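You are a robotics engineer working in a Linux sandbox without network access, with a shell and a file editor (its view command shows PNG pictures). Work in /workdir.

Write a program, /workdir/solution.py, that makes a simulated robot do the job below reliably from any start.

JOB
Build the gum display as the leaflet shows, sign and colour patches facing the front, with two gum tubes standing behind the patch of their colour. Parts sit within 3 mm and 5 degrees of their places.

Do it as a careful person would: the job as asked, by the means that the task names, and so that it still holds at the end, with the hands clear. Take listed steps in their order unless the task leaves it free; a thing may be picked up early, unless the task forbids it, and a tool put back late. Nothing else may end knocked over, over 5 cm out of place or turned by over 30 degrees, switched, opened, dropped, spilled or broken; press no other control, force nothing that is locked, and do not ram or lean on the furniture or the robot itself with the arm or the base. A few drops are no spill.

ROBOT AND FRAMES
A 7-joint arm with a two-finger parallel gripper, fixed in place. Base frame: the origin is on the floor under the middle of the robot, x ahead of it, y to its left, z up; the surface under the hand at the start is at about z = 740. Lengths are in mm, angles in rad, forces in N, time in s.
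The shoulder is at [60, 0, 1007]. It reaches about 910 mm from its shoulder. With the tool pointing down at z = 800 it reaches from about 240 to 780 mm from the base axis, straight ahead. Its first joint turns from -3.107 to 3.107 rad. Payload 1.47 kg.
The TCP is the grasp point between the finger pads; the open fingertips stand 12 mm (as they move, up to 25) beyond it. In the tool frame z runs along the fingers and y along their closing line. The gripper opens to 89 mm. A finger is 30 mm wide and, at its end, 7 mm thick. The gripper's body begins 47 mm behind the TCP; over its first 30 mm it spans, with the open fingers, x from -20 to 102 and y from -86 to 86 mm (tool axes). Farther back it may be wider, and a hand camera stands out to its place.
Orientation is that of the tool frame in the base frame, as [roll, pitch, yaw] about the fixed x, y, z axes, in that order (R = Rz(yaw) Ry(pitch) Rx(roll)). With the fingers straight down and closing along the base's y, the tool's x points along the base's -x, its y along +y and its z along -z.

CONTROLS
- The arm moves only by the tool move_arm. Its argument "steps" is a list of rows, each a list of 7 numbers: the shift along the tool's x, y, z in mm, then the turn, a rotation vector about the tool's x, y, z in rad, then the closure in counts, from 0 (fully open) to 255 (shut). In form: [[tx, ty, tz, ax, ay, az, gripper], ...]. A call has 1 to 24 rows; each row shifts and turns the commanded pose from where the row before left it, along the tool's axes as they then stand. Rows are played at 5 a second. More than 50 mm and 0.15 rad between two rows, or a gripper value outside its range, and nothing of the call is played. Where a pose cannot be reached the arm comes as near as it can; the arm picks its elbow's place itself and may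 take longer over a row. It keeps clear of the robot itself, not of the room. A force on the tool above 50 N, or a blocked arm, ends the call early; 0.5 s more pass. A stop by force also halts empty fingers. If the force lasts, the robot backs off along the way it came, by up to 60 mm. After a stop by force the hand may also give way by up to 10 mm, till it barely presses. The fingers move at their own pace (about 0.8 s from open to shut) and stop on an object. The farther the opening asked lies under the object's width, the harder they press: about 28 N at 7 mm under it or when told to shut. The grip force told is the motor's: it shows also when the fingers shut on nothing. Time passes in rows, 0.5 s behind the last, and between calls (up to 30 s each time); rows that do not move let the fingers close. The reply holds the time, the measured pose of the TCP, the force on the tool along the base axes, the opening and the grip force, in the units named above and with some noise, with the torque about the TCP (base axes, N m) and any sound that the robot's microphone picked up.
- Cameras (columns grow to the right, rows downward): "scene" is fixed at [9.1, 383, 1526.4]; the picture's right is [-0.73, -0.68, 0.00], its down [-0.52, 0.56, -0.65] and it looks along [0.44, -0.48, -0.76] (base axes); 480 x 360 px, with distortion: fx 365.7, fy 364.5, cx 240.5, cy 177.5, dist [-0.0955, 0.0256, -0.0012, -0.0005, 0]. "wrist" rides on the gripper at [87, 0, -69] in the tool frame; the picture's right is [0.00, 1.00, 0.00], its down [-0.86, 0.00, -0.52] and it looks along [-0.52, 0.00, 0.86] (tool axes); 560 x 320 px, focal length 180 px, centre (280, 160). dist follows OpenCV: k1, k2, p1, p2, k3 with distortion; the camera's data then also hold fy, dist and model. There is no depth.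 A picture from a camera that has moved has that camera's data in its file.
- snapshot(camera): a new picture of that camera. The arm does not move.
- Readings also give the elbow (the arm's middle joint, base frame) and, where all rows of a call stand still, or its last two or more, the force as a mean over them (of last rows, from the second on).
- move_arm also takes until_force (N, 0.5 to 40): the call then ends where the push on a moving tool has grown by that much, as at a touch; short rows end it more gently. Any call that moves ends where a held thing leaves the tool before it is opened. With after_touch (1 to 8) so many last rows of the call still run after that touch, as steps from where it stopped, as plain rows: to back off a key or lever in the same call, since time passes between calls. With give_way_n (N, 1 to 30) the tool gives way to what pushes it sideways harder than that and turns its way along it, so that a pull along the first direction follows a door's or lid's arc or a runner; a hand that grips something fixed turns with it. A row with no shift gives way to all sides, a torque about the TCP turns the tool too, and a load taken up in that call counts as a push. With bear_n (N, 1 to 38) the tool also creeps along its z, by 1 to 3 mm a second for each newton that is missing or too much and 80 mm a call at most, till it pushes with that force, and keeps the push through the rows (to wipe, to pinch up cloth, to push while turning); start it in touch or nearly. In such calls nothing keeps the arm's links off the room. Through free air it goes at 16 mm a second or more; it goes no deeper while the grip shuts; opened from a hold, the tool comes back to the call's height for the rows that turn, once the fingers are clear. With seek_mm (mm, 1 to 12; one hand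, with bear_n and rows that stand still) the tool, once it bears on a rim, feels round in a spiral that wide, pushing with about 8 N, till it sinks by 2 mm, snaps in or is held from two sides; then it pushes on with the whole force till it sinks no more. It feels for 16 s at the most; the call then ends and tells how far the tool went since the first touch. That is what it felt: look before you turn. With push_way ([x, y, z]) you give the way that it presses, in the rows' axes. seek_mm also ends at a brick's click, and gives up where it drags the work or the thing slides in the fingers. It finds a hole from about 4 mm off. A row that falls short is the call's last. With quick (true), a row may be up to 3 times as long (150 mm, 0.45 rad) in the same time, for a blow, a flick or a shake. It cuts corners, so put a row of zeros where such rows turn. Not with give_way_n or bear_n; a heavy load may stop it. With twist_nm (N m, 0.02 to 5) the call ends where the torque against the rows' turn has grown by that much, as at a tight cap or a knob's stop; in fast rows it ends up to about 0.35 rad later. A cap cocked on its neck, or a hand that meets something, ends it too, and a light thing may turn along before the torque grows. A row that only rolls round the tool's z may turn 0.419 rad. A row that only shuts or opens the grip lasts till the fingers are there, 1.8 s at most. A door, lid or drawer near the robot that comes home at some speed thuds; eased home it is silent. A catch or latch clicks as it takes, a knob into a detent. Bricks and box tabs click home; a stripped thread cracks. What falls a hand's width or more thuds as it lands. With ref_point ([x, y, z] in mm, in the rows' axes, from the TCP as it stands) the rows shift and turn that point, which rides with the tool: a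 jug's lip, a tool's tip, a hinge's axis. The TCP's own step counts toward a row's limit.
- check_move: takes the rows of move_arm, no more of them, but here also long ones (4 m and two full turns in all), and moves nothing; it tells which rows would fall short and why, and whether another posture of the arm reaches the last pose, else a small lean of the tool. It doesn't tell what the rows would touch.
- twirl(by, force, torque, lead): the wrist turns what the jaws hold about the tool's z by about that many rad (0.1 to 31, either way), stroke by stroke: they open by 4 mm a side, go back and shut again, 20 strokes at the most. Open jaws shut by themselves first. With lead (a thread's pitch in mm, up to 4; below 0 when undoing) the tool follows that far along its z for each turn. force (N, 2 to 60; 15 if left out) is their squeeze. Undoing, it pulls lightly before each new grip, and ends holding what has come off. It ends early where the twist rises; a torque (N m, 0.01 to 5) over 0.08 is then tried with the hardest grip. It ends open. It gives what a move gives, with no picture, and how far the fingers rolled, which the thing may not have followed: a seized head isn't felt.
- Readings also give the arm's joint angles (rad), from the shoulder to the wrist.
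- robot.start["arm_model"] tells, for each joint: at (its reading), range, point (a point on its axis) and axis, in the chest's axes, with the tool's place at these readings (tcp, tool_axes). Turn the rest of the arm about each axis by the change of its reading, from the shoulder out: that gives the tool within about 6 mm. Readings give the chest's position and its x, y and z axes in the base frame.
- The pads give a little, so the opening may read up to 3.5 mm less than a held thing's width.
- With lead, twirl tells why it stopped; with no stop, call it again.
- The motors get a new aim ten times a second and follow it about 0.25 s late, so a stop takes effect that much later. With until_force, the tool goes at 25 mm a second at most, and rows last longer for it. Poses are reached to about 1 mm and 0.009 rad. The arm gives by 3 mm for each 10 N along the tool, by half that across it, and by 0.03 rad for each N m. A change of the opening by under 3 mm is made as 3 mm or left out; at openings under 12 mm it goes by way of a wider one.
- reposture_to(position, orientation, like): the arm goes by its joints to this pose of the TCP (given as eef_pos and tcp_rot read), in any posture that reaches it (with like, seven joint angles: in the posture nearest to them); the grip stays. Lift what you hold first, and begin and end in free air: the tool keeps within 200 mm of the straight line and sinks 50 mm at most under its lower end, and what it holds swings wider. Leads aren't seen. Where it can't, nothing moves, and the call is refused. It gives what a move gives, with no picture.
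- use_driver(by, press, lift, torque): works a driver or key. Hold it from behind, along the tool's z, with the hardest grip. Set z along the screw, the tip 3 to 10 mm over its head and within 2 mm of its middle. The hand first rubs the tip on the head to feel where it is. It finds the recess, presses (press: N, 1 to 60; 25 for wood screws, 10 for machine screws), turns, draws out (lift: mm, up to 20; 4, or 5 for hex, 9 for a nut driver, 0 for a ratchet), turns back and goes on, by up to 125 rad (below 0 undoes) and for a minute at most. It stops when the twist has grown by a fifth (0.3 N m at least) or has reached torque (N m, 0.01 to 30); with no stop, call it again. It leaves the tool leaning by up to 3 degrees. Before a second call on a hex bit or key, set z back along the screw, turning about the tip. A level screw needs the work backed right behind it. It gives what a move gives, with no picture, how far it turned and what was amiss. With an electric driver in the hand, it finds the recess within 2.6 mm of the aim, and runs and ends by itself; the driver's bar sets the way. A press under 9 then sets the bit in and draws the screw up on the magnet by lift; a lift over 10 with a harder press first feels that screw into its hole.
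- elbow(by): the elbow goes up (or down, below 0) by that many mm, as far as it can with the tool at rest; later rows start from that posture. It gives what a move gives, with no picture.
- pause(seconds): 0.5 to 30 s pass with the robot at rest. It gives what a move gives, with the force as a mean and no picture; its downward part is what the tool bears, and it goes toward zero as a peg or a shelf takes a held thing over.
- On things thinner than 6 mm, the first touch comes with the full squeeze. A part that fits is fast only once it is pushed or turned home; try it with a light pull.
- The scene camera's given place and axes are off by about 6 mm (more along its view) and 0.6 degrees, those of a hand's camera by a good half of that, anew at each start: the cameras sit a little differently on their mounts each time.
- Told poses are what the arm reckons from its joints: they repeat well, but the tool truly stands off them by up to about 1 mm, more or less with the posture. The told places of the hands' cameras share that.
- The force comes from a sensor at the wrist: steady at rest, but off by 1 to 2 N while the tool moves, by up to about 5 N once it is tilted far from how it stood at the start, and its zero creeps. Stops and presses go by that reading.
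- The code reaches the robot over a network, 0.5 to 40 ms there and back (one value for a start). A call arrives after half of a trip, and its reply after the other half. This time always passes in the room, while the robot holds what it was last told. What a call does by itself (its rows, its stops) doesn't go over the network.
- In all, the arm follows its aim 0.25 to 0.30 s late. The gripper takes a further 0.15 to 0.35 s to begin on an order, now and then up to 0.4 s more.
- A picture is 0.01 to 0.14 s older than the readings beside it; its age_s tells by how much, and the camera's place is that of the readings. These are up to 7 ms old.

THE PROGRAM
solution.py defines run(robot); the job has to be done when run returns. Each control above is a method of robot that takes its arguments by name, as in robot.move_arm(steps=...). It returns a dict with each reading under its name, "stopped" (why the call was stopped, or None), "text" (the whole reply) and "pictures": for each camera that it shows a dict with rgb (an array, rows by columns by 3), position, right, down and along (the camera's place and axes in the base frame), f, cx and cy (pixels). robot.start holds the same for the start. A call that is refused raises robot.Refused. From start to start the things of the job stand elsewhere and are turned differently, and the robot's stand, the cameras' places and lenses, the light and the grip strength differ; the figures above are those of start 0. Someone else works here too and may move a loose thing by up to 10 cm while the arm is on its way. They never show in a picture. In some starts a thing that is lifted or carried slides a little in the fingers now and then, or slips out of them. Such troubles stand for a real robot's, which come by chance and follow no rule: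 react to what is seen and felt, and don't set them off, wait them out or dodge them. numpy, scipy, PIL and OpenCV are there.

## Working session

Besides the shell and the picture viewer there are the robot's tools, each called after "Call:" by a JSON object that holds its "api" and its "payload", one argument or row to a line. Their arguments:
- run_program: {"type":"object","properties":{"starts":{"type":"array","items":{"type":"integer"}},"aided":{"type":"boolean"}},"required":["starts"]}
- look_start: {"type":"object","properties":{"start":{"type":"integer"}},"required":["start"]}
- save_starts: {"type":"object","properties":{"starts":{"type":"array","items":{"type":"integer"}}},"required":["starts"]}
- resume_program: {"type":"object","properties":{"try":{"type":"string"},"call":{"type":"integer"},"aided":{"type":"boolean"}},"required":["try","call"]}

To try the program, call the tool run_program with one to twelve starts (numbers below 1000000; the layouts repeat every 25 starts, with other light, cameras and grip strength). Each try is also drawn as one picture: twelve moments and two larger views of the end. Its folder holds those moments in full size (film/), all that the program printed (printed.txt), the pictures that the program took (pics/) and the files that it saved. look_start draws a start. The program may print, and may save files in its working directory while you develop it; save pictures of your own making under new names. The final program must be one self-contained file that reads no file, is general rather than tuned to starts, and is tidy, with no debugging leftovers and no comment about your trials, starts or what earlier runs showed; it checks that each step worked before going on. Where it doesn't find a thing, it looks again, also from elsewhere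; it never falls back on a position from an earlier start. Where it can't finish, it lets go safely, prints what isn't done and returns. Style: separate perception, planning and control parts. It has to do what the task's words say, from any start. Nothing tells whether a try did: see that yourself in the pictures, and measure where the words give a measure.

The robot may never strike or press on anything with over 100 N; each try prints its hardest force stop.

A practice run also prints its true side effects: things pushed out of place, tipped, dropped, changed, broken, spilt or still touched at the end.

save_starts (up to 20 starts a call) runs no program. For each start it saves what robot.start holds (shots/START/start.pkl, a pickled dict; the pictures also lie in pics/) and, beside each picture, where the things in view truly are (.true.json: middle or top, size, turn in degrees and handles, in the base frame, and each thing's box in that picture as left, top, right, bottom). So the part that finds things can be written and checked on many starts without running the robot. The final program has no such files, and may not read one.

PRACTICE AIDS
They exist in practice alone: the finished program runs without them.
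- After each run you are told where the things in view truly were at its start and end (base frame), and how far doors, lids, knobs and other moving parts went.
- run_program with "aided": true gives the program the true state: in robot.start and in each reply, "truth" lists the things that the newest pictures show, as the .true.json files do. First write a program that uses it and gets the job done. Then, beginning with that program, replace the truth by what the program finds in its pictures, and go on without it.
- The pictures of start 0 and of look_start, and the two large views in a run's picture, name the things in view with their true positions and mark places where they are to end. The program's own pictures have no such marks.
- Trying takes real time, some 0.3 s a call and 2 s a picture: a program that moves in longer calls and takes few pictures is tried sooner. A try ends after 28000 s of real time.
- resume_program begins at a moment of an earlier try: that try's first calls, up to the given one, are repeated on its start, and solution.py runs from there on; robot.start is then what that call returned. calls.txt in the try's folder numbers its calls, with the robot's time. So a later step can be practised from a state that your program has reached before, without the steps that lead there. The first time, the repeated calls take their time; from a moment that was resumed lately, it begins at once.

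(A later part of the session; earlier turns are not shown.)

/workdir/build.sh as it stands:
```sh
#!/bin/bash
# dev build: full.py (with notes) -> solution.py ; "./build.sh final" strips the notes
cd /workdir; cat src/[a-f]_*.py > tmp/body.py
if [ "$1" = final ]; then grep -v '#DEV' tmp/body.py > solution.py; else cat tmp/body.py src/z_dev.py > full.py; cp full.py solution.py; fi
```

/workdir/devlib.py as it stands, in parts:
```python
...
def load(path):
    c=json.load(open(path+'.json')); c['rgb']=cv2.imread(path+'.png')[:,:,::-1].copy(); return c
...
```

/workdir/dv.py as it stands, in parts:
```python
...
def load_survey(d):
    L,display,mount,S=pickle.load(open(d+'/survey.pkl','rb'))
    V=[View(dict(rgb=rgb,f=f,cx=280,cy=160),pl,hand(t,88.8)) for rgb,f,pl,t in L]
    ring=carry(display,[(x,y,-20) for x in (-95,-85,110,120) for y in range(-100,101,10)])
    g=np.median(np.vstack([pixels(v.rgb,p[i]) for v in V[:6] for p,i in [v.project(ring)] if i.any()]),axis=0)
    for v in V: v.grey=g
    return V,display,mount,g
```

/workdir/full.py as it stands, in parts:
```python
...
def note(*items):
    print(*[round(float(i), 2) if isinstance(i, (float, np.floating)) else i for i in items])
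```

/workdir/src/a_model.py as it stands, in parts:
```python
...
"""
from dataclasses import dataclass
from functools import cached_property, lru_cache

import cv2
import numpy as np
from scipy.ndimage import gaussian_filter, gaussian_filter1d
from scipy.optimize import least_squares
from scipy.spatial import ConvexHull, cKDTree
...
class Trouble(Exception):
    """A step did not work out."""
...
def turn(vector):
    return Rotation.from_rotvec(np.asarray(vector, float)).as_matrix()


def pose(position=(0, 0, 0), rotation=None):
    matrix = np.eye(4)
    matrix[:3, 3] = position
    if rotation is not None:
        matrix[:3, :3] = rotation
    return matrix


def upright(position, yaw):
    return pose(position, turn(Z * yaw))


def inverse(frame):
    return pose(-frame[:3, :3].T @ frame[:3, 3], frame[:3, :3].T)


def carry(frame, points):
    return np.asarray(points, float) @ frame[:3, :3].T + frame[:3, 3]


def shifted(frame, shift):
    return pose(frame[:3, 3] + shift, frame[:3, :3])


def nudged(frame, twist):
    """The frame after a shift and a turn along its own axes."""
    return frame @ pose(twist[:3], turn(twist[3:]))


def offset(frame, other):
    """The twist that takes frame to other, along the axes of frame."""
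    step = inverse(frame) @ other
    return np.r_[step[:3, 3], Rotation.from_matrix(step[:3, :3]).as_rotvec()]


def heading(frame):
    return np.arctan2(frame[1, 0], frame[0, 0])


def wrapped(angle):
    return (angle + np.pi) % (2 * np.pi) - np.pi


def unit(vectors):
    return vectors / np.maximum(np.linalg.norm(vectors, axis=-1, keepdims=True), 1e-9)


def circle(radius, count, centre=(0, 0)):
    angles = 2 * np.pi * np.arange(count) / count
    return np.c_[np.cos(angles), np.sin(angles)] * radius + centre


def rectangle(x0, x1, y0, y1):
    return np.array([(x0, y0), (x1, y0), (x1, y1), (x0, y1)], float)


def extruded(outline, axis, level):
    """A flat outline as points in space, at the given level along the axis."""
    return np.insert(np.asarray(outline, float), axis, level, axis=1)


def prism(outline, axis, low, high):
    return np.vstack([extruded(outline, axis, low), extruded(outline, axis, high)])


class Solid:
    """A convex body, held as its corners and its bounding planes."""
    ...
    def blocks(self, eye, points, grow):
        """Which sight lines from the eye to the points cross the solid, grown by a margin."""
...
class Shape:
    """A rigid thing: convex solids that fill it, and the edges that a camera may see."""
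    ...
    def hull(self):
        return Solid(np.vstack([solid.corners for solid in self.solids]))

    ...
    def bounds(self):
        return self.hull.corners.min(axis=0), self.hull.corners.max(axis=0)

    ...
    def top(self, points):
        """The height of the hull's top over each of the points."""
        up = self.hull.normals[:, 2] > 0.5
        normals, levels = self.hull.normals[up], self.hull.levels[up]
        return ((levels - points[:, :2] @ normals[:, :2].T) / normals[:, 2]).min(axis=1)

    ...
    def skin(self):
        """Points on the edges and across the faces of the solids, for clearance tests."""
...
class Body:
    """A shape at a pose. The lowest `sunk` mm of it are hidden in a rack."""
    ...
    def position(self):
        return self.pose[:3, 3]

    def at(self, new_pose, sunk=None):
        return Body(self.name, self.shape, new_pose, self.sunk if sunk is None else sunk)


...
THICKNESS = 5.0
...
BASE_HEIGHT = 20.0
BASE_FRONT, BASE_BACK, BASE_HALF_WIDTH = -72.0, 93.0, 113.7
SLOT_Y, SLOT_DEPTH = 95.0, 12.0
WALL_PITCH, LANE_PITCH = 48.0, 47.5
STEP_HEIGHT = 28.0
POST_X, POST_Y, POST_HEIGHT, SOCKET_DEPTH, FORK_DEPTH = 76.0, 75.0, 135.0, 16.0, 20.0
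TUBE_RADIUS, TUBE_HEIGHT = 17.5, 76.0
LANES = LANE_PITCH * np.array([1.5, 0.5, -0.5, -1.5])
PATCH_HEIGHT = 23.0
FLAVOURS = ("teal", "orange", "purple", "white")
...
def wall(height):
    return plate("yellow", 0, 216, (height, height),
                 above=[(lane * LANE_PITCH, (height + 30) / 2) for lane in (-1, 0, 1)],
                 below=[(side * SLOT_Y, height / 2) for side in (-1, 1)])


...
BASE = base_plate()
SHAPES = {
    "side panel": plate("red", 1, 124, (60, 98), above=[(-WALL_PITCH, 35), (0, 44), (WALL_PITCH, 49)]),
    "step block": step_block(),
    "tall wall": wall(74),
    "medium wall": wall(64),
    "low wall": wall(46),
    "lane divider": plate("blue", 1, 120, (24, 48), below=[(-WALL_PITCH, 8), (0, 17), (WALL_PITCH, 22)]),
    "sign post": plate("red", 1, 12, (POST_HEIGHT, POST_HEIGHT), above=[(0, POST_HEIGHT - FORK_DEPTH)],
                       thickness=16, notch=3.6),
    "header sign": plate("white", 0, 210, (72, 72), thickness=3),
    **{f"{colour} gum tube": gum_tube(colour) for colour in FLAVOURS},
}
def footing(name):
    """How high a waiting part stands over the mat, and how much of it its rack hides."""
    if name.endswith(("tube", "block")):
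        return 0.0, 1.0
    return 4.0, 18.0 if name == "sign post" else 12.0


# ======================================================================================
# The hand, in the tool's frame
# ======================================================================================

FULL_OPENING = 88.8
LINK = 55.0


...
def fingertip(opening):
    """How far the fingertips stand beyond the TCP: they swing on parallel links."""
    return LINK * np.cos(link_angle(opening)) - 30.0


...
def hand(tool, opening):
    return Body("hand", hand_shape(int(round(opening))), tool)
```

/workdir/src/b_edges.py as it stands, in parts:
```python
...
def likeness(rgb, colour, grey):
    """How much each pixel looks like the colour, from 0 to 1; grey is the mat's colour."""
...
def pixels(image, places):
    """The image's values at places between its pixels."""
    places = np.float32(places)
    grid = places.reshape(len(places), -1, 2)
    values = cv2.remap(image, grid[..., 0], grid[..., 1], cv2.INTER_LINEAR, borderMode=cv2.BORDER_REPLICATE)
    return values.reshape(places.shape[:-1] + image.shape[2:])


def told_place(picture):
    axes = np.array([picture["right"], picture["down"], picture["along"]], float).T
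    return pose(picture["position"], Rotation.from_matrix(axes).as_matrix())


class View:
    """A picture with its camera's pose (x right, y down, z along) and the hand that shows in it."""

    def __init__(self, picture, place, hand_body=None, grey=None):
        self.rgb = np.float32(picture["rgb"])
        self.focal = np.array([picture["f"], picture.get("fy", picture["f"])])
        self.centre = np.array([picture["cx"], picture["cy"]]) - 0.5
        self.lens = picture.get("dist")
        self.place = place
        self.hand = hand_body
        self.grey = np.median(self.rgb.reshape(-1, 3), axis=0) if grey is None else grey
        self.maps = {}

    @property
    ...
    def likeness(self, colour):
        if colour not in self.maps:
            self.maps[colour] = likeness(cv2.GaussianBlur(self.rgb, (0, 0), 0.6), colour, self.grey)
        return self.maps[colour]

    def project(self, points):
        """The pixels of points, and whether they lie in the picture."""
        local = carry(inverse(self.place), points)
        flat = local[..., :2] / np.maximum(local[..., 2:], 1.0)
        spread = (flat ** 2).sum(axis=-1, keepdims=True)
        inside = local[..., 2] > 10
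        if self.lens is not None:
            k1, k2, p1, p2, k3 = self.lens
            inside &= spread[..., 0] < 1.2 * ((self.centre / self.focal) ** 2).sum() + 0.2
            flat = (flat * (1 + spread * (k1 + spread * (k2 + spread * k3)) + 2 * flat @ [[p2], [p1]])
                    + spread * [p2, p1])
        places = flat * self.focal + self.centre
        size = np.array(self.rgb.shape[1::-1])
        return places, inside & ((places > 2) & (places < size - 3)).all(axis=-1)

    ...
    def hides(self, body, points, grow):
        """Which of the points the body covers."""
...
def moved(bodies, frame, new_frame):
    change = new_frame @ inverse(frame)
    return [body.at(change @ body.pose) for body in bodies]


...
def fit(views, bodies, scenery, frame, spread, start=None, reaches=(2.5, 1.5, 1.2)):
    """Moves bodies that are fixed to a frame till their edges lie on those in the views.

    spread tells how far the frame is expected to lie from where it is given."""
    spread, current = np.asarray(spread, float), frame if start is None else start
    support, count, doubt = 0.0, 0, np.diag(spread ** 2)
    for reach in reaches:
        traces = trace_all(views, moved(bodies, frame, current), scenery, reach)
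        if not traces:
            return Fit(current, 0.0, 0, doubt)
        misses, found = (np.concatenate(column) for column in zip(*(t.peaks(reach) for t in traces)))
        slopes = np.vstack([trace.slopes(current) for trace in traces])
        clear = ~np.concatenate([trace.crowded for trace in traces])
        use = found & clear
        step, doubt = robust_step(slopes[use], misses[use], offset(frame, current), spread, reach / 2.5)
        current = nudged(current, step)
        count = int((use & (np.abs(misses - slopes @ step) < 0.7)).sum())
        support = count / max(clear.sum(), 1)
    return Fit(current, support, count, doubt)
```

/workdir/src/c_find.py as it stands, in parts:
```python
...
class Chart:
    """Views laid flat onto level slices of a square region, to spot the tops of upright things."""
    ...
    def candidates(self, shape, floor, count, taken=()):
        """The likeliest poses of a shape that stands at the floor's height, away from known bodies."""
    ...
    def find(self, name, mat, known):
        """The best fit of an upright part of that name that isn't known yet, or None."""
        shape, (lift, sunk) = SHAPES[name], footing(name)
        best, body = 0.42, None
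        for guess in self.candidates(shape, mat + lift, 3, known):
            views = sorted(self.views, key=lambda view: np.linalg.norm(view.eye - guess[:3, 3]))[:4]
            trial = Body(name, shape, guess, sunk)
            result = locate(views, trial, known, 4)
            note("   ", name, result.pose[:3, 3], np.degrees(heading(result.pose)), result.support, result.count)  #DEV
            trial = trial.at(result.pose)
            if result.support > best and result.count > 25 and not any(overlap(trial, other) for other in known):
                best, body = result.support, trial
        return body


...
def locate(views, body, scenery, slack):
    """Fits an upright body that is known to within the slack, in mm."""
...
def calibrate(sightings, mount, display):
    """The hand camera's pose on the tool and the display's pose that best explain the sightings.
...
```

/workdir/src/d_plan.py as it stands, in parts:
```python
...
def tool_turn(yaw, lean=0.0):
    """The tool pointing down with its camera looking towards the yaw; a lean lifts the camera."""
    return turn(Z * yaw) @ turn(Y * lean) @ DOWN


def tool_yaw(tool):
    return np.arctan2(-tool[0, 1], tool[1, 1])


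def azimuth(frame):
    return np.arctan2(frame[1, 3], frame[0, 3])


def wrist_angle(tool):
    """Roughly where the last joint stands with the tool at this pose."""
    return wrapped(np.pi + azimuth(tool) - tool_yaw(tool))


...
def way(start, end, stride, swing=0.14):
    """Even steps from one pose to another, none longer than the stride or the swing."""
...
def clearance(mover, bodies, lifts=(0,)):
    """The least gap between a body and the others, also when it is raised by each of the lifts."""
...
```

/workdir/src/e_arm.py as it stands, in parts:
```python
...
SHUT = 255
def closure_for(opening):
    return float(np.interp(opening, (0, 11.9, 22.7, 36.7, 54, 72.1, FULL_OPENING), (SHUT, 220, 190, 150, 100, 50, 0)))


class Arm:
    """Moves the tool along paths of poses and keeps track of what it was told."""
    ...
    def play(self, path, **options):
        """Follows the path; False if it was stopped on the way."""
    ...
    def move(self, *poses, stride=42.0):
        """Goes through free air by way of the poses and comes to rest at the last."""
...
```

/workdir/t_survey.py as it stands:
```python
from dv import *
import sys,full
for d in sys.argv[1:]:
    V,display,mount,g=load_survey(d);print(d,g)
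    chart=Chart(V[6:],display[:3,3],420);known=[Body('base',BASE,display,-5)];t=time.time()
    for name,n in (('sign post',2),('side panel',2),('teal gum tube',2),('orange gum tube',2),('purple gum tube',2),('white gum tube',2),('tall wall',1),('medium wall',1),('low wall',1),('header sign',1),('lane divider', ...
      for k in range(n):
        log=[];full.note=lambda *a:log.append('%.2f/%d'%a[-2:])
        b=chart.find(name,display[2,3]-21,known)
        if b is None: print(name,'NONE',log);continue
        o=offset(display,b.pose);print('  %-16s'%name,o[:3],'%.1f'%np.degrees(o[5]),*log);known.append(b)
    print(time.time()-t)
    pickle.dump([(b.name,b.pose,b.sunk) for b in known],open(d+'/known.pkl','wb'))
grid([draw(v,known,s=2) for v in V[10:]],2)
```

View /workdir/tmp/a.png

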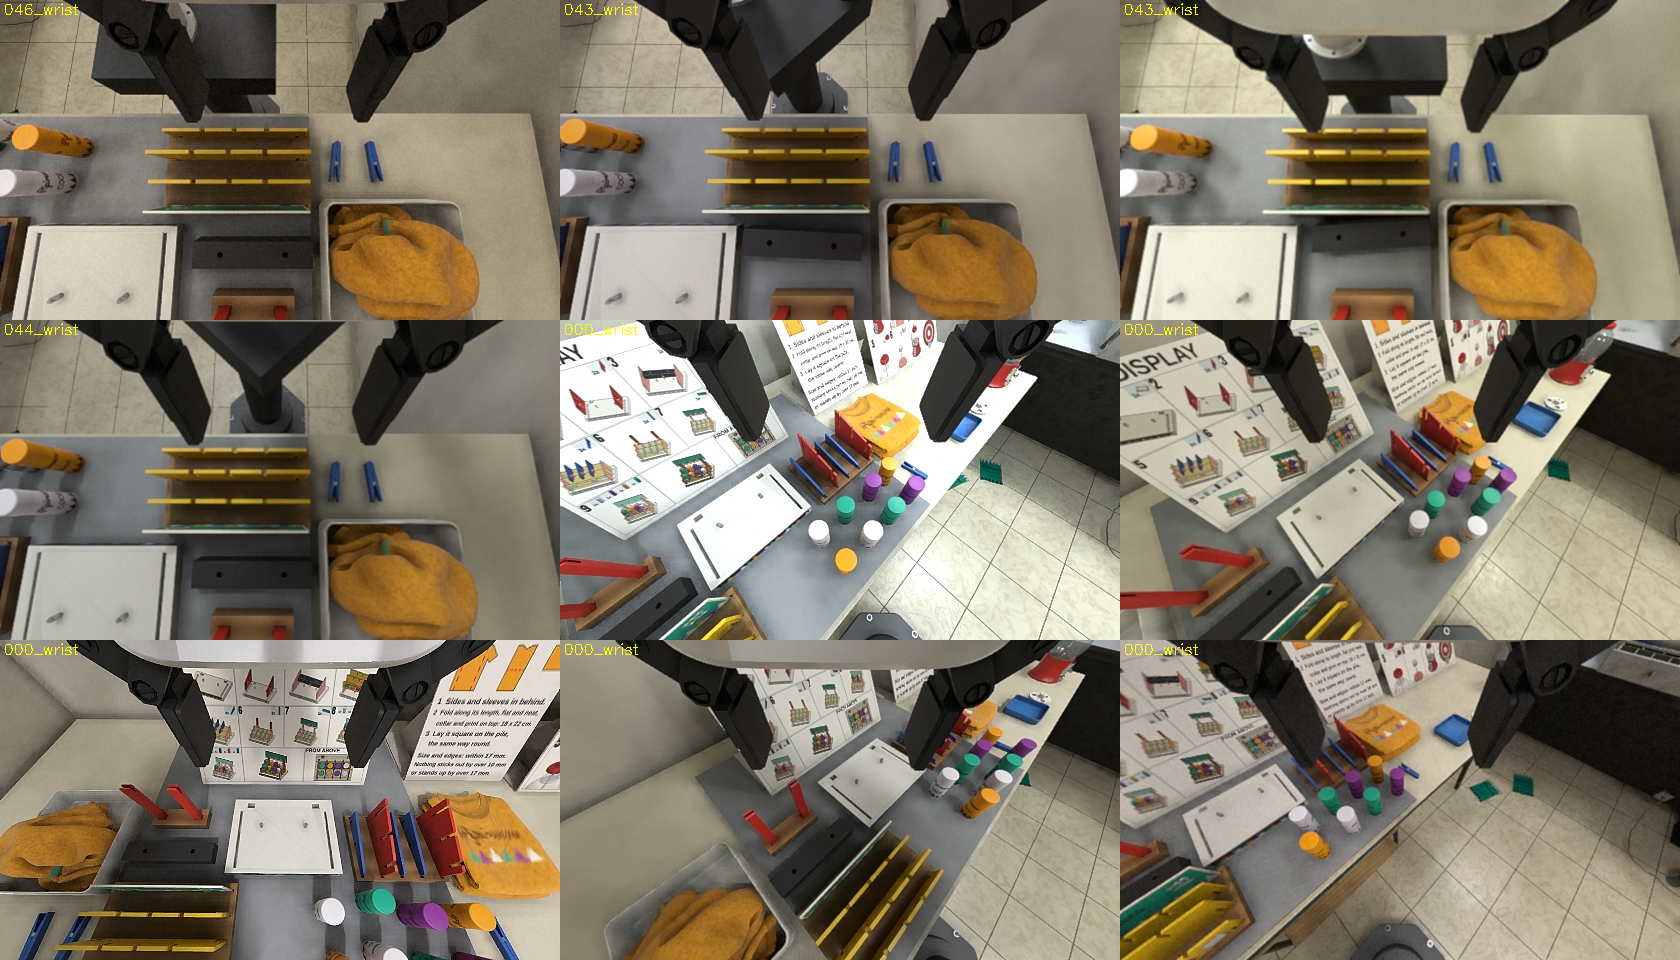

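```bash
cd /workdir; export OMP_NUM_THREADS=1 OPENBLAS_NUM_THREADS=1
python3 - <<'E'
s=open('src/b_edges.py').read()
s=s.replace('''        size = np.array(self.rgb.shape[1::-1])
''','''        size = np.array(self.rgb.shape[1::-1]) - (0, self.LIP if self.hand else 0)
''')
s=s.replace('''that shows in it."""

    def __init__''','''that shows in it."""

    LIP = 44  # rows of the hand camera's picture that its housing may cover

    def __init__''')
open('src/b_edges.py','w').write(s)
E
./build.sh; python3 t_survey.py runs/012_start16
cat >> src/d_plan.py <<'E'


def route(start, end, load, bodies, floor):
    """Up, across and down, high enough for the load (bodies in the tool's frame) to pass over all."""
    corners = np.vstack([carry(body.pose, body.shape.hull.corners) for body in load])
    hang = max(-(corners @ tool[2, :3]).min() for tool in (start, end))
    span = end[:2, 3] - start[:2, 3]
    for body in bodies:
        points = carry(body.pose, body.shape.skin[::7]) - [*start[:2, 3], 0]
        share = np.clip(points[:, :2] @ span / (span @ span + 1), 0, 1)
        if (np.linalg.norm(points[:, :2] - share[:, None] * span, axis=1) < 130).any():
            floor = max(floor, carry(body.pose, body.shape.hull.corners)[:, 2].max())
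    rises = [floor + 22 + hang - tool[2, 3] for tool in (start, end)]
    return [shifted(tool, Z * rise) for tool, rise in zip((start, end), rises) if rise > 1] + [end]


@dataclass
class Step:
    """A part and its place in the display; it first meets its neighbours at `entry` over that place."""
    name: str
    place: tuple
    entry: float

    @property
    def goal(self):
        return pose(self.place)


def building_steps():
    sides = (-1, 1)
    return [*(Step("side panel", (0, side * SLOT_Y, -SLOT_DEPTH), SLOT_DEPTH) for side in sides),
            Step("step block", (WALL_PITCH / 2, 0, 0), 26),
            Step("tall wall", (WALL_PITCH, 0, 0), 83),
            Step("medium wall", (0, 0, 0), 68),
            Step("low wall", (-WALL_PITCH, 0, 0), 54),
            *(Step("lane divider", (0, lane * LANE_PITCH, DIVIDER_LEVEL), 74 - DIVIDER_LEVEL) for lane in (1, 0, -1)),
            *(Step("sign post", (POST_X, side * POST_Y, -SOCKET_DEPTH), SOCKET_DEPTH) for side in sides),
            Step("header sign", (POST_X, 0, POST_HEIGHT - SOCKET_DEPTH - FORK_DEPTH), FORK_DEPTH)]


def stocking_steps(colours):
    """The back row, then the front row; colours are those of the patches from left to right."""
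    return [Step(f"{colour} gum tube", (x, y, z), 80 - z)
            for x, z in ((WALL_PITCH / 2, STEP_HEIGHT), (-WALL_PITCH / 2, 0)) for colour, y in zip(colours, LANES)]


@dataclass
class Grip:
    """The ways to take a part from above, best first."""
    axis: int       # of the part, along which the fingers close
    spots: tuple    # along the part's top
    depths: tuple   # of the fingertips under the top
    leans: tuple = (0.0, 0.15, -0.15, 0.3, -0.3, 0.45)
    gap: float = 5.0  # between each finger and the part when it is let go


GRIPS = {
    "panel": Grip(1, (5, 24), (26, 20)),
    "block": Grip(0, (0, 15, -15), (20, 15, 11), gap=4),
    "wall": Grip(0, (0, 24, -24), (24, 18)),
    "divider": Grip(1, (24, -24), (20, 15)),
    "post": Grip(1, (0,), (30, 24), gap=4),
    "sign": Grip(0, (0, 20, -20), (26, 20), gap=6),
    "tube": Grip(1, (0,), (16, 13, 10), (0.2, 0.0, 0.35, 0.5), gap=2),
}


@dataclass
class Grasp:
    part: Body
    hold: np.ndarray  # the tool's pose in the part's frame
    width: float
    gap: float

    @property
    def tool(self):
        return self.part.pose @ self.hold

    @property
    def opening(self):
        return self.width + 2 * max(self.gap, 5)


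def grasps(part):
    """All ways to take the part, best first."""
    grip = GRIPS[part.name.split()[-1]]
    width = 2 * part.shape.bounds[1][grip.axis]
    options = []
    for ranks in product(*(range(len(choices)) for choices in (grip.spots, grip.depths, grip.leans)), (0, 1)):
        spot = np.eye(3)[1 - grip.axis] * grip.spots[ranks[0]]
        spot[2] = part.shape.top(spot[None])[0] - grip.depths[ranks[1]]
        yaw = np.pi * (ranks[3] + (1 + grip.axis) / 2)
        hold = pose(spot, tool_turn(yaw, grip.leans[ranks[2]])) @ pose(-Z * fingertip(width))
        options.append((np.dot(ranks, (1.5, 1.2, 1, 0.1)), Grasp(part, hold, width, grip.gap)))
    return [grasp for _, grasp in sorted(options, key=lambda option: option[0])]


def spun(grasp):
    """The grasp itself or, on a round part, the same grasp from all sides, easiest on the wrist first."""
    if grasp.part.shape.period:
        return [grasp]
    yaws = azimuth(grasp.part.pose) + np.pi - tool_yaw(grasp.hold) + np.array([0, 1, -1, 2, -2, 3, -3, 4, -4]) * 0.5
    return [replace(grasp, part=grasp.part.at(upright(grasp.part.position, yaw))) for yaw in yaws]


WRIST_ROOM = 2.5
LIFTS = (0, 12, 30, 55, 85)


def roomy_grasps(part, goal, bodies, mount):
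    """Grasps that leave the hand room where the part stands and at its goal, roomiest kind first."""
    options = grasps(part)
    others = [body for body in bodies if body is not part]

    @lru_cache(maxsize=None)
    def room_at_goal(number):
        grasp = options[number]
        tool = goal @ grasp.hold
        eye, tip = (tool @ mount)[:3, 3], carry(tool, [[0, 0, 0]])
        blind = any(body.shape.hull.blocks(carry(inverse(body.pose), eye), carry(inverse(body.pose), tip), 2)[0]
                    for body in others)
        if blind or abs(wrist_angle(tool)) > WRIST_ROOM:
            return -1
        return clearance(hand(tool, grasp.width + 2 * grasp.gap), others, LIFTS)

    @lru_cache(maxsize=None)
    def room_at_start(number):
        return [(clearance(hand(grasp.tool, grasp.opening), others + [grasp.part], LIFTS), grasp)
                for grasp in spun(options[number]) if abs(wrist_angle(grasp.tool)) < WRIST_ROOM]

    for most, least in ((np.inf, 2.4), (2.4, 1.0)):
        for number in range(len(options)):
            if room_at_goal(number) >= least:
                for room, grasp in room_at_start(number):
                    if least <= min(room - 1, room_at_goal(number)) < most:
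                        note("grasp", number, "room", room, room_at_goal(number))  #DEV
                        yield grasp
E
python3 - <<'E'
s=open('src/a_model.py').read()
s=s.replace("from dataclasses import dataclass\n","from dataclasses import dataclass, replace\n").replace("from functools import cached_property, lru_cache\n","from functools import cached_property, lru_cache\nfrom itertools import product\n")
s=s.replace("STEP_HEIGHT = 28.0\n","STEP_HEIGHT, DIVIDER_LEVEL = 28.0, 30.0\n")
s=s.replace('''    return 4.0, 18.0 if name == "sign post" else 12.0
''','''    return 4.0, 18.0 if name == "sign post" else 12.0


def rack_under(part):
    """The piece of rack round the foot of a waiting part."""
    (left, near, _), (right, far, _) = part.shape.bounds
    shape = Shape()
    shape.solids.append(Solid(prism(rectangle(left - 17, right + 17, near - 17, far + 17), 2, -4, part.sunk - 2)))
    return Body("rack", shape, part.pose)
''')
open('src/a_model.py','w').write(s)
E
./build.sh
cat > t_plan.py <<'E'
from dv import *
import sys,full
full.note=lambda *a:None
for d in sys.argv[1:]:
    V,display,mount,g=load_survey(d)
    W=[Body(n,BASE if n=='base' else SHAPES[n],p,s) for n,p,s in pickle.load(open(d+'/known.pkl','rb'))]
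    for b in W:
        if b.shape.period==np.pi and abs(wrapped(heading(b.pose)-heading(display)))>1.6: b.pose=b.pose@upright([0,0,0],np.pi)
    racks=[rack_under(b) for b in W[1:] if b.sunk>2];loose=W[1:];built=W[:1]
    for st in building_steps()+stocking_steps(FLAVOURS):
        part=[b for b in loose if b.name==st.name][0];t=time.time();log=[];full.note=lambda *a:log.append(a)
        g=next(roomy_grasps(part,display@st.goal,loose+built+racks,mount),None)
        if g: print(st.name,'%.1fs'%(time.time()-t),g.hold[:3,3],np.degrees([tool_yaw(g.hold),np.arccos(-g.hold[2,2])]),np.round([log[0][k] for k in(1,3,4)],1))
        else: print(st.name,'NONE',time.time()-t)
        loose.remove(part);built.append(part.at(display@st.goal))
E
python3 t_plan.py runs/012_start{16,4}
```

```text
runs/012_start16 [106.92 107.08 101.46]
  sign post        [ 45.81 270.   -17.64] -1.3 0.66/55 0.63/45 0.67/56
  sign post        [ 46.29 189.77 -17.53] -1.8 0.66/55 0.63/45 0.28/22
  side panel       [ -13.15 -304.01  -17.98] 0.2 0.75/172 0.78/179 0.44/109
  side panel       [ -12.3  -190.05  -17.59] -0.0 0.75/172 0.44/109 0.12/5
  teal gum tube    [-136.58 -153.04  -22.62] 0.1 0.85/112 0.73/61 0.18/15
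  teal gum tube    [-204.61 -221.56  -23.98] 0.1 0.73/61 0.18/15 0.08/13
  orange gum tube  [-136.77 -289.05  -22.4 ] 0.1 0.70/99 0.74/101 0.29/36
  orange gum tube  [-196.98  -71.93  -23.64] 0.1 0.70/99 0.29/36 0.32/30
  purple gum tube  [-136.76 -222.01  -23.2 ] 0.1 0.86/121 0.59/56 0.18/16
  purple gum tube  [-205.02 -290.11  -25.09] 0.1 0.59/56 0.18/16 0.11/17
  white gum tube   [-136.37  -85.4   -22.58] 0.1 0.89/114 0.90/169 0.28/29
  white gum tube   [-204.81 -153.2   -22.72] 0.1 0.89/114 0.28/29 0.28/31
  tall wall        [-177.25  202.99  -17.66] -0.1 0.70/136 0.68/133 0.52/159
  medium wall      [-208.93  198.48  -18.26] -0.1 0.62/178 0.62/175 0.64/99
  low wall         [-145.1   203.59  -16.51] 0.1 0.48/116 0.39/107 0.33/1
  header sign      [-101.92  193.72  -15.44] 0.1 0.45/112 0.46/115 0.48/117
  lane divider     [ -13.09 -152.35  -18.15] 0.2 0.84/164 0.63/132 0.58/115
  lane divider     [ -13.09 -265.95  -16.92] -0.0 0.63/132 0.58/115 0.51/114
  lane divider     [ -13.22 -227.89  -17.05] 0.1 0.59/108 0.32/54 0.56/98
  step block       [-59.87 226.73 -21.99] 3.3 0.72/277 0.55/212 0.60/233
11.669073104858398
side panel 0.1s [ 5.    0.   79.15] [180.   0.] [ 0.  5. 15.]
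side panel 0.0s [ 5.    0.   79.15] [180.   0.] [ 0.   4.9 15. ]
step block NONE 2.029520273208618
tall wall 0.0s [ 0.    0.   74.62] [90.  0.] [ 0.  5. 15.]
medium wall 0.0s [ 0.    0.   64.62] [90.  0.] [ 0.   5.  11.6]
low wall 0.0s [ 0.    0.   46.62] [90.  0.] [ 0.   4.  12.7]
lane divider 0.3s [-27.68   0.    40.54] [180.     8.59] [22.   3.5  5.8]
lane divider 0.0s [24.    0.   45.42] [180.   0.] [0.  5.  5.5]
lane divider 0.0s [24.    0.   45.42] [180.   0.] [0.  5.  5.5]
sign post 0.0s [  0.     0.   129.99] [180.   0.] [0.  5.  3.1]
sign post 0.0s [  0.     0.   129.99] [180.   0.] [0.  4.9 3.1]
header sign 0.0s [ 0.    0.   70.49] [90.  0.] [ 0.   5.9 15. ]
teal gum tube 0.1s [-4.84  0.   83.88] [180.    11.46] [ 0.   5.2 11.2]
orange gum tube 0.1s [-4.84  0.   86.88] [180.    11.46] [4.  5.2 3.7]
purple gum tube 0.1s [-4.84  0.   86.88] [180.    11.46] [4.  5.2 3.7]
white gum tube 0.1s [-4.84  0.   86.88] [180.    11.46] [4.  5.2 3.7]
teal gum tube 0.2s [-4.84  0.   89.88] [180.    11.46] [10.   5.2  4.8]
orange gum tube 0.2s [-4.84  0.   89.88] [180.    11.46] [10.   5.2  3.7]
purple gum tube 0.2s [-4.84  0.   89.88] [180.    11.46] [10.   5.2  3.7]
white gum tube 0.2s [-4.84  0.   89.88] [180.    11.46] [10.   5.2  3.7]
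side panel 0.0s [ 5.    0.   79.15] [180.   0.] [ 0.  5. 15.]
side panel 0.0s [ 5.    0.   79.15] [180.   0.] [ 0.  5. 15.]
step block NONE 1.6385135650634766
tall wall 0.0s [ 0.    0.   74.62] [90.  0.] [ 0.  5. 15.]
medium wall 0.0s [ 0.    0.   64.62] [90.  0.] [ 0.   5.  11.6]
low wall 0.0s [ 0.    0.   46.62] [90.  0.] [ 0.   5.  12.7]
lane divider 0.2s [-27.68   0.    40.54] [180.     8.59] [22.   3.5  5.8]
lane divider 0.0s [24.    0.   45.42] [180.   0.] [0.  5.  5.5]
lane divider 0.0s [24.    0.   45.42] [180.   0.] [0.  5.  5.5]
sign post 0.0s [  0.     0.   129.99] [180.   0.] [0.  4.8 3.1]
sign post 0.0s [  0.     0.   129.99] [180.   0.] [0.  4.9 3.1]
header sign 0.0s [ 0.    0.   70.49] [90.  0.] [ 0.  6. 15.]
teal gum tube 0.1s [-4.84  0.   83.88] [180.    11.46] [ 0.   5.2 11.2]
orange gum tube 0.1s [-4.84  0.   86.88] [180.    11.46] [4.  5.2 3.7]
purple gum tube 0.1s [-4.84  0.   86.88] [180.    11.46] [4.  5.2 3.7]
white gum tube 0.1s [-4.84  0.   86.88] [180.    11.46] [4.  5.2 3.7]
teal gum tube 0.1s [-4.84  0.   89.88] [180.    11.46] [10.   5.2  4.8]
orange gum tube 0.1s [-4.84  0.   89.88] [180.    11.46] [10.   5.2  3.7]
purple gum tube 0.1s [-4.84  0.   89.88] [180.    11.46] [10.   5.2  3.7]
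white gum tube 0.1s [-4.84  0.   89.88] [180.    11.46] [10.   5.2  3.7]
```

```bash
cd /workdir; export OMP_NUM_THREADS=1 OPENBLAS_NUM_THREADS=1
python3 - <<'E'
s=open('src/d_plan.py').read()
a=s.index('def grasps(part)')
s=s[:a]+'''def grasps(part, rolls=(0.0,)):
    """All ways to take the part, each with a cost; a roll tips the hand towards one finger."""
    grip = GRIPS[part.name.split()[-1]]
    width = 2 * part.shape.bounds[1][grip.axis]
    choices = (grip.spots, grip.depths, grip.leans if rolls == (0.0,) else (0.0,), rolls, (0, np.pi))
    for picks in product(*map(enumerate, choices)):
        ranks, (along, depth, lean, roll, side) = zip(*picks)
        spot = np.eye(3)[1 - grip.axis] * along
        spot[2] = part.shape.top(spot[None])[0] - depth
        axes = tool_turn(side + np.pi / 2 * (1 + grip.axis), lean) @ turn(X * roll)
        hold = pose(spot, axes) @ pose(-Z * fingertip(width))
        yield np.dot(ranks, (1.5, 1.2, 1, 0.5, 0.1)), Grasp(part, hold, width, grip.gap)


def spun(grasp):
    """The grasp itself or, on a round part, the same grasp from all sides, each with a cost."""
    if grasp.part.shape.period:
        return [(0, grasp)]
    easiest = azimuth(grasp.part.pose) + np.pi - tool_yaw(grasp.hold)
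    return [(0.3 * abs(spin), replace(grasp, part=grasp.part.at(upright(grasp.part.position, easiest + spin))))
            for spin in np.linspace(-2, 2, 9)]


def hand_room(tool, opening, bodies):
    """The room round the hand on its way straight down to the pose; none if the wrist can't turn so."""
    if abs(wrist_angle(tool)) > 2.5:
        return 0.0
    return clearance(hand(tool, opening), bodies, lifts=(0, 12, 30, 55, 85))


def in_sight(tool, mount, bodies):
    """Whether the hand camera sees the place between the fingers."""
    eye, middle = (tool @ mount)[:3, 3], tool[None, :3, 3]
    return not any(body.shape.hull.blocks(carry(inverse(body.pose), eye), carry(inverse(body.pose), middle), 2)[0]
                   for body in bodies)


def roomy_grasps(part, goal, others, mount, rolls=(0.0,)):
    """The grasps that leave the hand room where the part stands and at its goal, best first."""
    def crowding(room):
        return 0.7 * max(6 - room, 0)

    here, there = (nearby(others, frame[:3, 3], 260) for frame in (part.pose, goal))
    options = []
    for cost, plain in grasps(part, rolls):
        tool = goal @ plain.hold
        room = hand_room(tool, plain.width + 2 * plain.gap, there)
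        if room < 1 or not in_sight(tool, mount, there) or clearance(hand(plain.tool, plain.opening), [part]) < 2:
            continue
        for spin_cost, grasp in spun(plain):
            other_room = hand_room(grasp.tool, grasp.opening, here)
            if other_room > 1.5:
                options.append((cost + spin_cost + crowding(room) + crowding(other_room), grasp))
                grasp.rooms = (round(room, 1), round(other_room, 1))  #DEV
    return [grasp for _, grasp in sorted(options, key=lambda option: option[0])]


def nearby(bodies, point, distance):
    return [body for body in bodies if np.linalg.norm(body.position[:2] - point[:2]) < distance]


def clearing(part, others):
    """A pose close by at which the part stands free and the hand has room to take it, or None."""
    others = nearby(others, part.position, 320)
    for distance in (15, 25, 35, 50, 70):
        rooms = {}
        for shift in circle(distance, 8):
            stops = [part.at(part.pose @ pose([*shift * share, 3])) for share in (0.5, 1)]
            if clearance(stops[0], others) > 0 and clearance(stops[1], others) > 5:
                spot = part.at(part.pose @ pose([*shift, 0]))
                rooms[spot] = max(hand_room(grasp.tool, grasp.opening, others) for cost, grasp in grasps(spot) if cost < 1.3)
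        if max(rooms.values(), default=0) > 6:
            return max(rooms, key=rooms.get).pose
    return None
'''
open('src/d_plan.py','w').write(s)

s=open('src/c_find.py').read()
s=s.replace('''            views = sorted(self.views, key=lambda view: np.linalg.norm(view.eye - guess[:3, 3]))[:4]
''','''            views = sorted(self.views, key=lambda view: np.linalg.norm(view.eye - guess[:3, 3]))[:6]
''')
s+='''

def mat_colour(views, display):
    """The colour of the mat round the base, by which the other colours are judged."""
    ring = carry(display, [(x, y, -BASE_HEIGHT) for x in (BASE_FRONT - 20, BASE_BACK + 20) for y in range(-100, 101, 5)])
    return np.median(np.vstack([pixels(view.rgb, places)[inside]
                                for view in views for places, inside in [view.project(ring)]]), axis=0)


def face_colours(view, body, scenery, points, colours):
    """How much the given points of a body look like each of the colours, or None if they don't show."""
    points = carry(body.pose, points)
    places, shown = view.project(points)
    for other in scenery + [body, view.hand]:
        shown &= ~view.hides(other, points, -0.2 if other is body else 1.0)
    if shown.mean() < 0.3:
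        return None
    return np.array([pixels(view.likeness(colour), places[shown]).mean() for colour in colours])


def read_patches(view, wall, scenery):
    """The colours of the low wall's patches from left to right, if its front shows them all."""
    scores = []
    for lane in LANES:
        patch = [(-THICKNESS / 2, lane + y, PATCH_HEIGHT + z) for y in np.linspace(-13, 13, 9) for z in (-5, -2, 2, 5)]
        scores.append(face_colours(view, wall, scenery, patch, FLAVOURS))
    if any(score is None for score in scores):
        return None
    note("patches", np.array(scores))  #DEV
    rows, columns = linear_sum_assignment(np.array(scores), maximize=True)
    if np.sort(np.array(scores)[rows, columns])[1] < 0.15:
        return None
    return [FLAVOURS[column] for column in columns]


def printed_side(views, sign, scenery):
    """Positive if the sign's green face is its front, negative if it is its back, near 0 if unseen."""
    greens = []
    for x in (-1.5, 1.5):
        face = [(x, y, z) for y in np.linspace(-95, 95, 20) for z in np.linspace(35, 68, 6)]
        seen = [face_colours(view, sign, scenery, face, ["teal"]) for view in views
                if np.sign(x) * unit(carry(inverse(sign.pose), view.eye) - (0, 0, 50))[0] > 0.25]
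        greens.append([green[0] - 0.2 for green in seen if green is not None])
    note("sign greens", *map(np.array, greens))  #DEV
    return max(greens[0], default=0) - max(greens[1], default=0)
'''
open('src/c_find.py','w').write(s)
s=open('src/a_model.py').read()
s=s.replace("import least_squares","import least_squares, linear_sum_assignment")
open('src/a_model.py','w').write(s)
s=open('src/b_edges.py').read()
s=s.replace("np.abs(misses - slopes @ step) < 0.7","np.abs(misses - slopes @ step) < 0.85")
open('src/b_edges.py','w').write(s)

s=open('src/e_arm.py').read()
s+='''
    def shift(self, shift, stride, **options):
        """Moves straight by the shift from where the tool was last told to be."""
        return self.play(way(self.aim, shifted(self.aim, shift), stride), **options)

    def rest(self, rows=2):
        self.play([self.aim] * rows)

    def set_fingers(self, closure):
        self.closure = closure
        self.rest(3)

    def line_up(self, goal, points):
        """Brings points that ride with the tool as near to their level place as the motors' steps allow."""
        best, least = None, np.inf
        for _ in range(4):
            tool = self.tool
            misses = (carry(goal, points) - carry(tool, points))[:, :2]
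            worst = np.linalg.norm(misses, axis=1).max()
            note("   line up", misses.ravel(), offset(tool, goal)[3:] * 1000)  #DEV
            if worst < least:
                best, least = self.aim, worst
            if least < 0.5:
                return
            spin = wrapped(tool_yaw(goal) - tool_yaw(tool))
            self.play([pose(self.aim[:3, 3] + [*0.7 * misses.mean(axis=0), 0], turn(Z * 0.7 * spin) @ self.aim[:3, :3])] * 3)
        self.play([best] * 3)
'''
open('src/e_arm.py','w').write(s)
E
cat > src/f_job.py <<'E'


# ======================================================================================
# The job
# ======================================================================================

MAT_LEVEL = 745.0
KIT = [step.name for step in sorted(building_steps() + stocking_steps(FLAVOURS),
                                    key=lambda step: -SHAPES[step.name].bounds[1][2])]
HALF_TURN = upright((0, 0, 0), np.pi)


class Bench:
    """What is known of the bench, and the looking by which it is kept up to date."""

    def __init__(self, robot, arm):
        self.robot, self.arm = robot, arm
        self.mount = inverse(arm.tool) @ told_place(robot.start["pictures"]["wrist"])
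        self.grey = None
        self.display = None
        self.built = [Body("base", BASE, pose(), -5)]  # in the display's frame
        self.loose, self.racks, self.views = [], [], []

    @property
    def mat(self):
        return self.display[2, 3] - BASE_HEIGHT - 1

    def assembly(self):
        return [] if self.display is None else moved(self.built, pose(), self.display)

    def things(self, but=None):
        return [body for body in self.assembly() + self.loose if body is not but]

    def obstacles(self, but=None):
        return self.things(but) + self.racks

    def snap(self):
        picture = self.robot.snapshot(camera="wrist")["pictures"]["wrist"]
        tool = self.arm.tool
        keep(self, picture, tool)  #DEV
        return View(picture, tool @ self.mount, hand(tool, self.arm.opening), self.grey)

    def way_to(self, start, end, held=None):
        load = [hand(pose(), FULL_OPENING)] + [held] * bool(held)
        return route(start, end, load, self.things(), MAT_LEVEL + 85)

    def travel(self, end, held=None):
        self.arm.move(*self.way_to(self.arm.aim, end, held))

    def look(self, target, distance, stances):
        """A view of the target from the first stance (yaw and lean) that the arm can take, or None."""
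        for yaw, lean in stances:
            camera = tool_turn(yaw, lean) @ self.mount[:3, :3]
            tool = pose(target - distance * camera[:, 2], camera) @ inverse(self.mount)
            if hand_room(tool, self.arm.opening, self.obstacles()) > 12:
                if self.arm.reaches(*self.way_to(self.arm.aim, tool)):
                    self.travel(tool)
                    return self.snap()
        return None

    def look_down(self, target, distance):
        yaw = np.arctan2(target[1], target[0]) if self.display is None else heading(self.display)
        return self.look(target, distance, [(yaw + np.pi + spin, lean) for spin in (0, 1.2, -1.2) for lean in (0.4, 0.15)])

    def find_display(self):
        """Looks where the scene camera sees a likely base, then all over the bench."""
        level = MAT_LEVEL + BASE_HEIGHT
        picture = self.robot.snapshot(camera="scene")["pictures"]["scene"]
        chart = Chart([View(picture, told_place(picture))], 350 * X, 600, cell=5)
        targets = [guess[:3, 3] for guess in chart.candidates(BASE, level, 1)]
        targets += [turn(Z * angle) @ (520, 0, level) for angle in (0, 0.6, -0.6, 1.2, -1.2, 1.8, -1.8)]
        for target in targets:
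            view = self.look_down(target, 410)
            guesses = Chart([view], target, 300, cell=3).candidates(BASE, level, 3) if view else []
            fits = [locate([view], self.built[0].at(guess), [], 12) for guess in guesses]
            note("base", [(round(float(f.support), 2), f.count) for f in fits])  #DEV
            best = max(fits, key=lambda result: result.count, default=None)
            if best and best.support > 0.6 and best.count > 80 and self.measure_display(best.pose):
                return
        raise Trouble("the display's base was not found")

    def measure_display(self, rough):
        """Looks at the base from all sides, which also tells how the camera sits on the hand."""
        sightings, views = [], []
        for yaw, lean in ((np.pi, 0.4), (np.pi / 2, 0.4), (np.pi / 2, 0), (np.pi, 0), (-np.pi / 2, 0), (-np.pi / 2, 0.4)):
            view = self.look(carry(rough, 10 * X), 275 - 70 * lean, [(heading(rough) + yaw, lean)])
            if not view:
                continue
            if not sightings:
                turns = [locate([view], self.built[0].at(guess), [], 9) for guess in (rough, rough @ pose(21 * X) @ HALF_TURN)]
                note("turns", [(round(float(f.support), 2), f.count) for f in turns])  #DEV
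                rough = max(turns, key=lambda result: result.count).pose
            near = locate([view], self.built[0].at(rough), [], 9).pose
            seen = fit([view], [self.built[0].at(near)], [], near, np.repeat([10, 0.03], 3))
            if seen.support > 0.6:
                sightings.append((view.hand.pose, seen))
                views.append(view)
        if len(sightings) < 4:
            return False
        self.grey = mat_colour(views, rough)
        self.mount, self.display = calibrate(sightings, self.mount, rough)
        note("display", self.display[:3, 3], np.degrees(heading(self.display)), "grey", self.grey)  #DEV
        return True

    def survey(self, spots, distance):
        """Looks down at the spots and adds the parts of the kit that aren't known yet."""
        views = [view for spot in spots if (view := self.look_down(spot, distance))]
        self.views += views
        middle = np.mean(spots, axis=0)
        chart = Chart(views, middle, np.abs(spots - middle).max() + 140)
        for name in self.missing() if views else ():
            part = chart.find(name, self.mat, self.things())
            if part:
                if part.shape.period < 4 and part.pose[:3, 0] @ self.display[:3, 0] < 0:
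                    part.pose = part.pose @ HALF_TURN
                note("found", name, offset(self.display, part.pose) * [1, 1, 1, 57.3, 57.3, 57.3])  #DEV
                self.loose.append(part)
                self.racks += [rack_under(part)] * (part.sunk > 2)

    def missing(self):
        names = list(KIT)
        for body in self.built[1:] + self.loose:
            names.remove(body.name)
        return names

    def survey_all(self):
        lines = ((20, 1), (-110, -1), (-240, 1))
        self.survey(carry(self.display, [(x, way * y, 30) for x, way in lines for y in (-270, -90, 90, 270)]), 265)

    def search_round(self, point):
        self.survey(np.array([*point[:2], self.mat + 50]) + extruded(circle(75, 4), 2, 0), 250)

    def still_there(self, view, body):
        """The fit of a loose body in a new view, or None if the view shows that it has gone."""
        span = np.abs(body.shape.bounds[1][:2]).max()
        spread = (1.5, 1.5, 1.0, 0.003, 0.003, min(1.5 / span, 0.03) if body.shape.period else 1e-4)
        result = fit([view], [body], self.things(body), body.pose, spread, reaches=(4, 2.5, 1.5))
        note("   see", body.name, offset(body.pose, result.pose) * [1, 1, 1, 1e3, 1e3, 1e3], result.support, result.count)  #DEV
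        return result

    def sight_assembly(self, view, held):
        """The display's pose as this view shows it."""
        spread = (1.2, 1.2, 0.6, 0.002, 0.002, 0.004)
        result = fit([view], self.assembly(), self.loose + [held.at(view.hand.pose @ held.pose)], self.display, spread,
                     reaches=(3, 2, 1.2))
        note("   display", offset(self.display, result.pose) * [1, 1, 1, 1e3, 1e3, 1e3], result.support, result.count)  #DEV
        return result.pose

    def sight_held(self, view, held):
        """The held part as this view shows it, in the tool's frame."""
        tool = view.hand.pose
        body = held.at(tool @ held.pose)
        for spread in ((4, 1, 4, 0.008, 0.05, 0.008), (0.7, 1, 0.7, 0.006, 0.004, 0.008)):
            result = fit([view], [body], self.things(), tool, spread, reaches=(4, 2.5, 1.5, 1.2))
            note("   held", offset(tool, result.pose) * [1, 1, 1, 1e3, 1e3, 1e3], np.sqrt(np.diag(result.doubt)) * [1, 1, 1, 1e3, 1e3, 1e3], result.support, result.count)  #DEV
        return held.at(inverse(tool) @ result.pose @ held.pose)


class Job:
    """Takes the leaflet's steps in their order."""

    def __init__(self, robot):
        self.arm = Arm(robot)
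        self.bench = Bench(robot, self.arm)
        self.colours = None

    def run(self):
        self.bench.find_display()
        self.bench.survey_all()
        for step in building_steps():
            self.take_step(step)
        for step in stocking_steps(self.colours):
            self.take_step(step)
        self.arm.shift(Z * 100, 30)

    def take_step(self, step):
        note("=====", step.name, step.place, "call", CALLS[0])  #DEV
        part = self.choose(step)
        if step.name == "low wall":
            self.face_patches(part)
        if step.name == "header sign" and printed_side(self.bench.views, part, self.bench.things(part)) < 0:
            part.pose = part.pose @ HALF_TURN
        grasp, held = self.pick(part, step)
        self.insert(step, grasp, held)

    def choose(self, step):
        parts = [body for body in self.bench.loose if body.name == step.name]
        if not parts:
            raise Trouble(f"no {step.name} was found")
        return min(parts, key=lambda body: np.linalg.norm(body.position - carry(self.bench.display, step.place)))

    def face_patches(self, wall):
        """Finds the wall's face with the patches, makes that its front, and reads them."""
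        for _ in range(2):
            stances = [(heading(wall.pose) + spin, lean) for lean in (0, -0.25) for spin in (0.5, -0.5, 0.9, -0.9, 0)]
            view = self.bench.look(carry(wall.pose, PATCH_HEIGHT * Z), 210, stances)
            self.colours = view and read_patches(view, wall, self.bench.things(wall))
            note("colours", self.colours)  #DEV
            if self.colours:
                return
            wall.pose = wall.pose @ HALF_TURN
        raise Trouble("the low wall's colour patches could not be read")

    def plan(self, part, goal, entry, rolls=(0.0,)):
        """The best grasp with which the arm reaches the part and its goal, or None."""
        bench = self.bench
        for grasp in roomy_grasps(part, goal, bench.obstacles(part), bench.mount, rolls)[:25]:
            seat, held = goal @ grasp.hold, part.at(inverse(grasp.hold))
            carrying = bench.way_to(grasp.tool, shifted(seat, Z * (entry + 8)), held)
            if self.arm.reaches(shifted(grasp.tool, 50 * Z), grasp.tool, *carrying, seat):
                note("grasp", grasp.hold[:3, 3], np.degrees([tool_yaw(grasp.hold), np.arccos(-grasp.hold[2, 2])]), grasp.rooms)  #DEV
                return grasp
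        return None

    def close_on(self, part, grasp):
        """Takes a last look at the part, goes down to it and grips it; gives the grasp as it was made."""
        arm, bench = self.arm, self.bench
        arm.closure = closure_for(grasp.opening)
        bench.travel(shifted(grasp.tool, 45 * Z))
        seen = bench.still_there(bench.snap(), grasp.part)
        part.pose = seen.pose
        grasp = replace(grasp, part=part.at(part.pose))
        arm.aim = arm.aim if np.linalg.norm(arm.aim[:3, 3] - arm.tool[:3, 3]) < 1.2 else arm.tool
        arm.play(way(arm.aim, shifted(grasp.tool, 34 * Z), 6) + way(shifted(grasp.tool, 34 * Z), grasp.tool, 4), until_force=6)
        arm.rest()
        note("   at grasp", offset(grasp.tool, arm.tool) * [1, 1, 1, 1e3, 1e3, 1e3])  #DEV
        arm.set_fingers(SHUT)
        note("   closed", arm.opening, arm.reading["finger_force"], arm.reading["force"], offset(grasp.tool, arm.tool) * [1, 1, 1, 1e3, 1e3, 1e3])  #DEV
        if abs(arm.opening - grasp.width) > 0.3 * grasp.width + 1:
            raise Trouble(f"the fingers did not close on the {part.name}")
        return grasp

    def drag_clear(self, part):
        arm, bench = self.arm, self.bench
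        spot = clearing(part, bench.obstacles(part))
        grasp = spot is not None and self.plan(part, spot, 0, rolls=(0.2, -0.2, 0.3, -0.3, 0.4, -0.4))
        if not grasp:
            raise Trouble(f"the hand has no room to take the {part.name}")
        self.close_on(part, grasp)
        arm.shift(3 * Z, 2)
        arm.shift(spot[:3, 3] - part.position, 4, until_force=10)
        arm.shift(-3 * Z, 1, until_force=4)
        arm.set_fingers(closure_for(grasp.opening))
        arm.shift(50 * Z, 12)
        bench.loose.remove(part)
        bench.search_round(spot[:3, 3])

    def pick(self, part, step):
        arm, bench = self.arm, self.bench
        grasp = self.plan(part, bench.display @ step.goal, step.entry)
        if not grasp:
            self.drag_clear(part)
            part = self.choose(step)
            grasp = self.plan(part, bench.display @ step.goal, step.entry)
        grasp = self.close_on(part, grasp)
        slip = offset(grasp.tool, arm.tool) * (1, 0, 1, 0, 1, 0)
        held = part.at(inverse(nudged(grasp.hold, slip)), sunk=-1)
        bench.loose.remove(part)
        arm.shift(Z * (part.sunk + 8), 4, until_force=15)
        note("   lifted", arm.opening, arm.reading["force"])  #DEV
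        return grasp, held

    def insert(self, step, grasp, held):
        arm, bench = self.arm, self.bench
        bench.travel(shifted(bench.display @ step.goal @ inverse(held.pose), Z * (step.entry + 8)), held)
        for attempt in range(3):
            view = bench.snap()
            seen = bench.sight_held(view, held)
            seat = bench.sight_assembly(view, seen) @ step.goal @ inverse(seen.pose)
            above = shifted(seat, Z * (step.entry + 4))
            arm.move(above)
            low, high = held.shape.bounds
            arm.line_up(above, carry(seen.pose, [0.9 * low * (1, 1, 0), 0.9 * high * (1, 1, 0)]))
            for k in range(4):
                arm.shift(Z * (seat[2, 3] - 5 - arm.tool[2, 3]), 1.5, until_force=4)
                gap = arm.tool[2, 3] - seat[2, 3]
                note("   gap", gap, arm.reading["force"], arm.reading["torque"], (arm.tool[:3, 3] - seat[:3, 3]))  #DEV
                if gap < 3:
                    break
                centre = arm.aim
                radius = 0.8 + 0.5 * k
                arm.play([pose(centre[:3, 3] + [*shift, -1.5], centre[:3, :3]) for shift in np.vstack([circle(radius, 8), circle(radius, 8), [[0, 0]]])])
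                note("   wiggled", arm.tool[2, 3] - seat[2, 3], arm.reading["force"], arm.reading["torque"])  #DEV
            if gap < 3:
                break
            arm.move(shifted(seat, Z * (step.entry + 8)), stride=10)
        else:
            raise Trouble(f"the {step.name} does not go in")
        arm.shift(-3 * Z, 0.7, until_force=8)
        note("   pressed", arm.tool[2, 3] - seat[2, 3], arm.reading["force"], arm.reading["torque"])  #DEV
        arm.set_fingers(closure_for(grasp.width + 2 * grasp.gap))
        arm.shift(12 * Z, 4)
        arm.move(shifted(arm.aim, 35 * Z))
        placed = Body(step.name, held.shape, bench.display @ step.goal)
        bench.still_there(bench.snap(), placed)
        bench.built.append(Body(step.name, held.shape, step.goal, max(-step.place[2], 0) + 1))


def run(robot):
    robot = counted(robot)  #DEV
    try:
        Job(robot).run()
    except Trouble as trouble:
        print("Not finished:", trouble)
    finally:  #DEV
        dump()  #DEV
E
cat > src/z_dev.py <<'E'


np.set_printoptions(precision=2, suppress=True, linewidth=200)
CALLS = [0]
KEPT = {}
def note(*items):
    print(*[round(float(i), 2) if isinstance(i, (float, np.floating)) else i for i in items])
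class counted:
    def __init__(self, robot): self.robot = robot
    def __getattr__(self, name):
        thing = getattr(self.robot, name)
        if callable(thing) and name[0].islower():
            def call(**kw):
                CALLS[0] += 1
                return thing(**kw)
            return call
        return thing
def keep(bench, picture, tool):
    note("   snap", CALLS[0])
    KEPT[CALLS[0]] = dict(tool=tool, mount=bench.mount, opening=bench.arm.opening, grey=bench.grey, display=bench.display,
                          built=[(b.name, b.pose, b.sunk) for b in bench.built], loose=[(b.name, b.pose, b.sunk) for b in bench.loose])
def dump():
    import pickle
    pickle.dump(KEPT, open("kept.pkl", "wb"))
E
./build.sh; python3 -c "import full"
```

```text
(no output)
```

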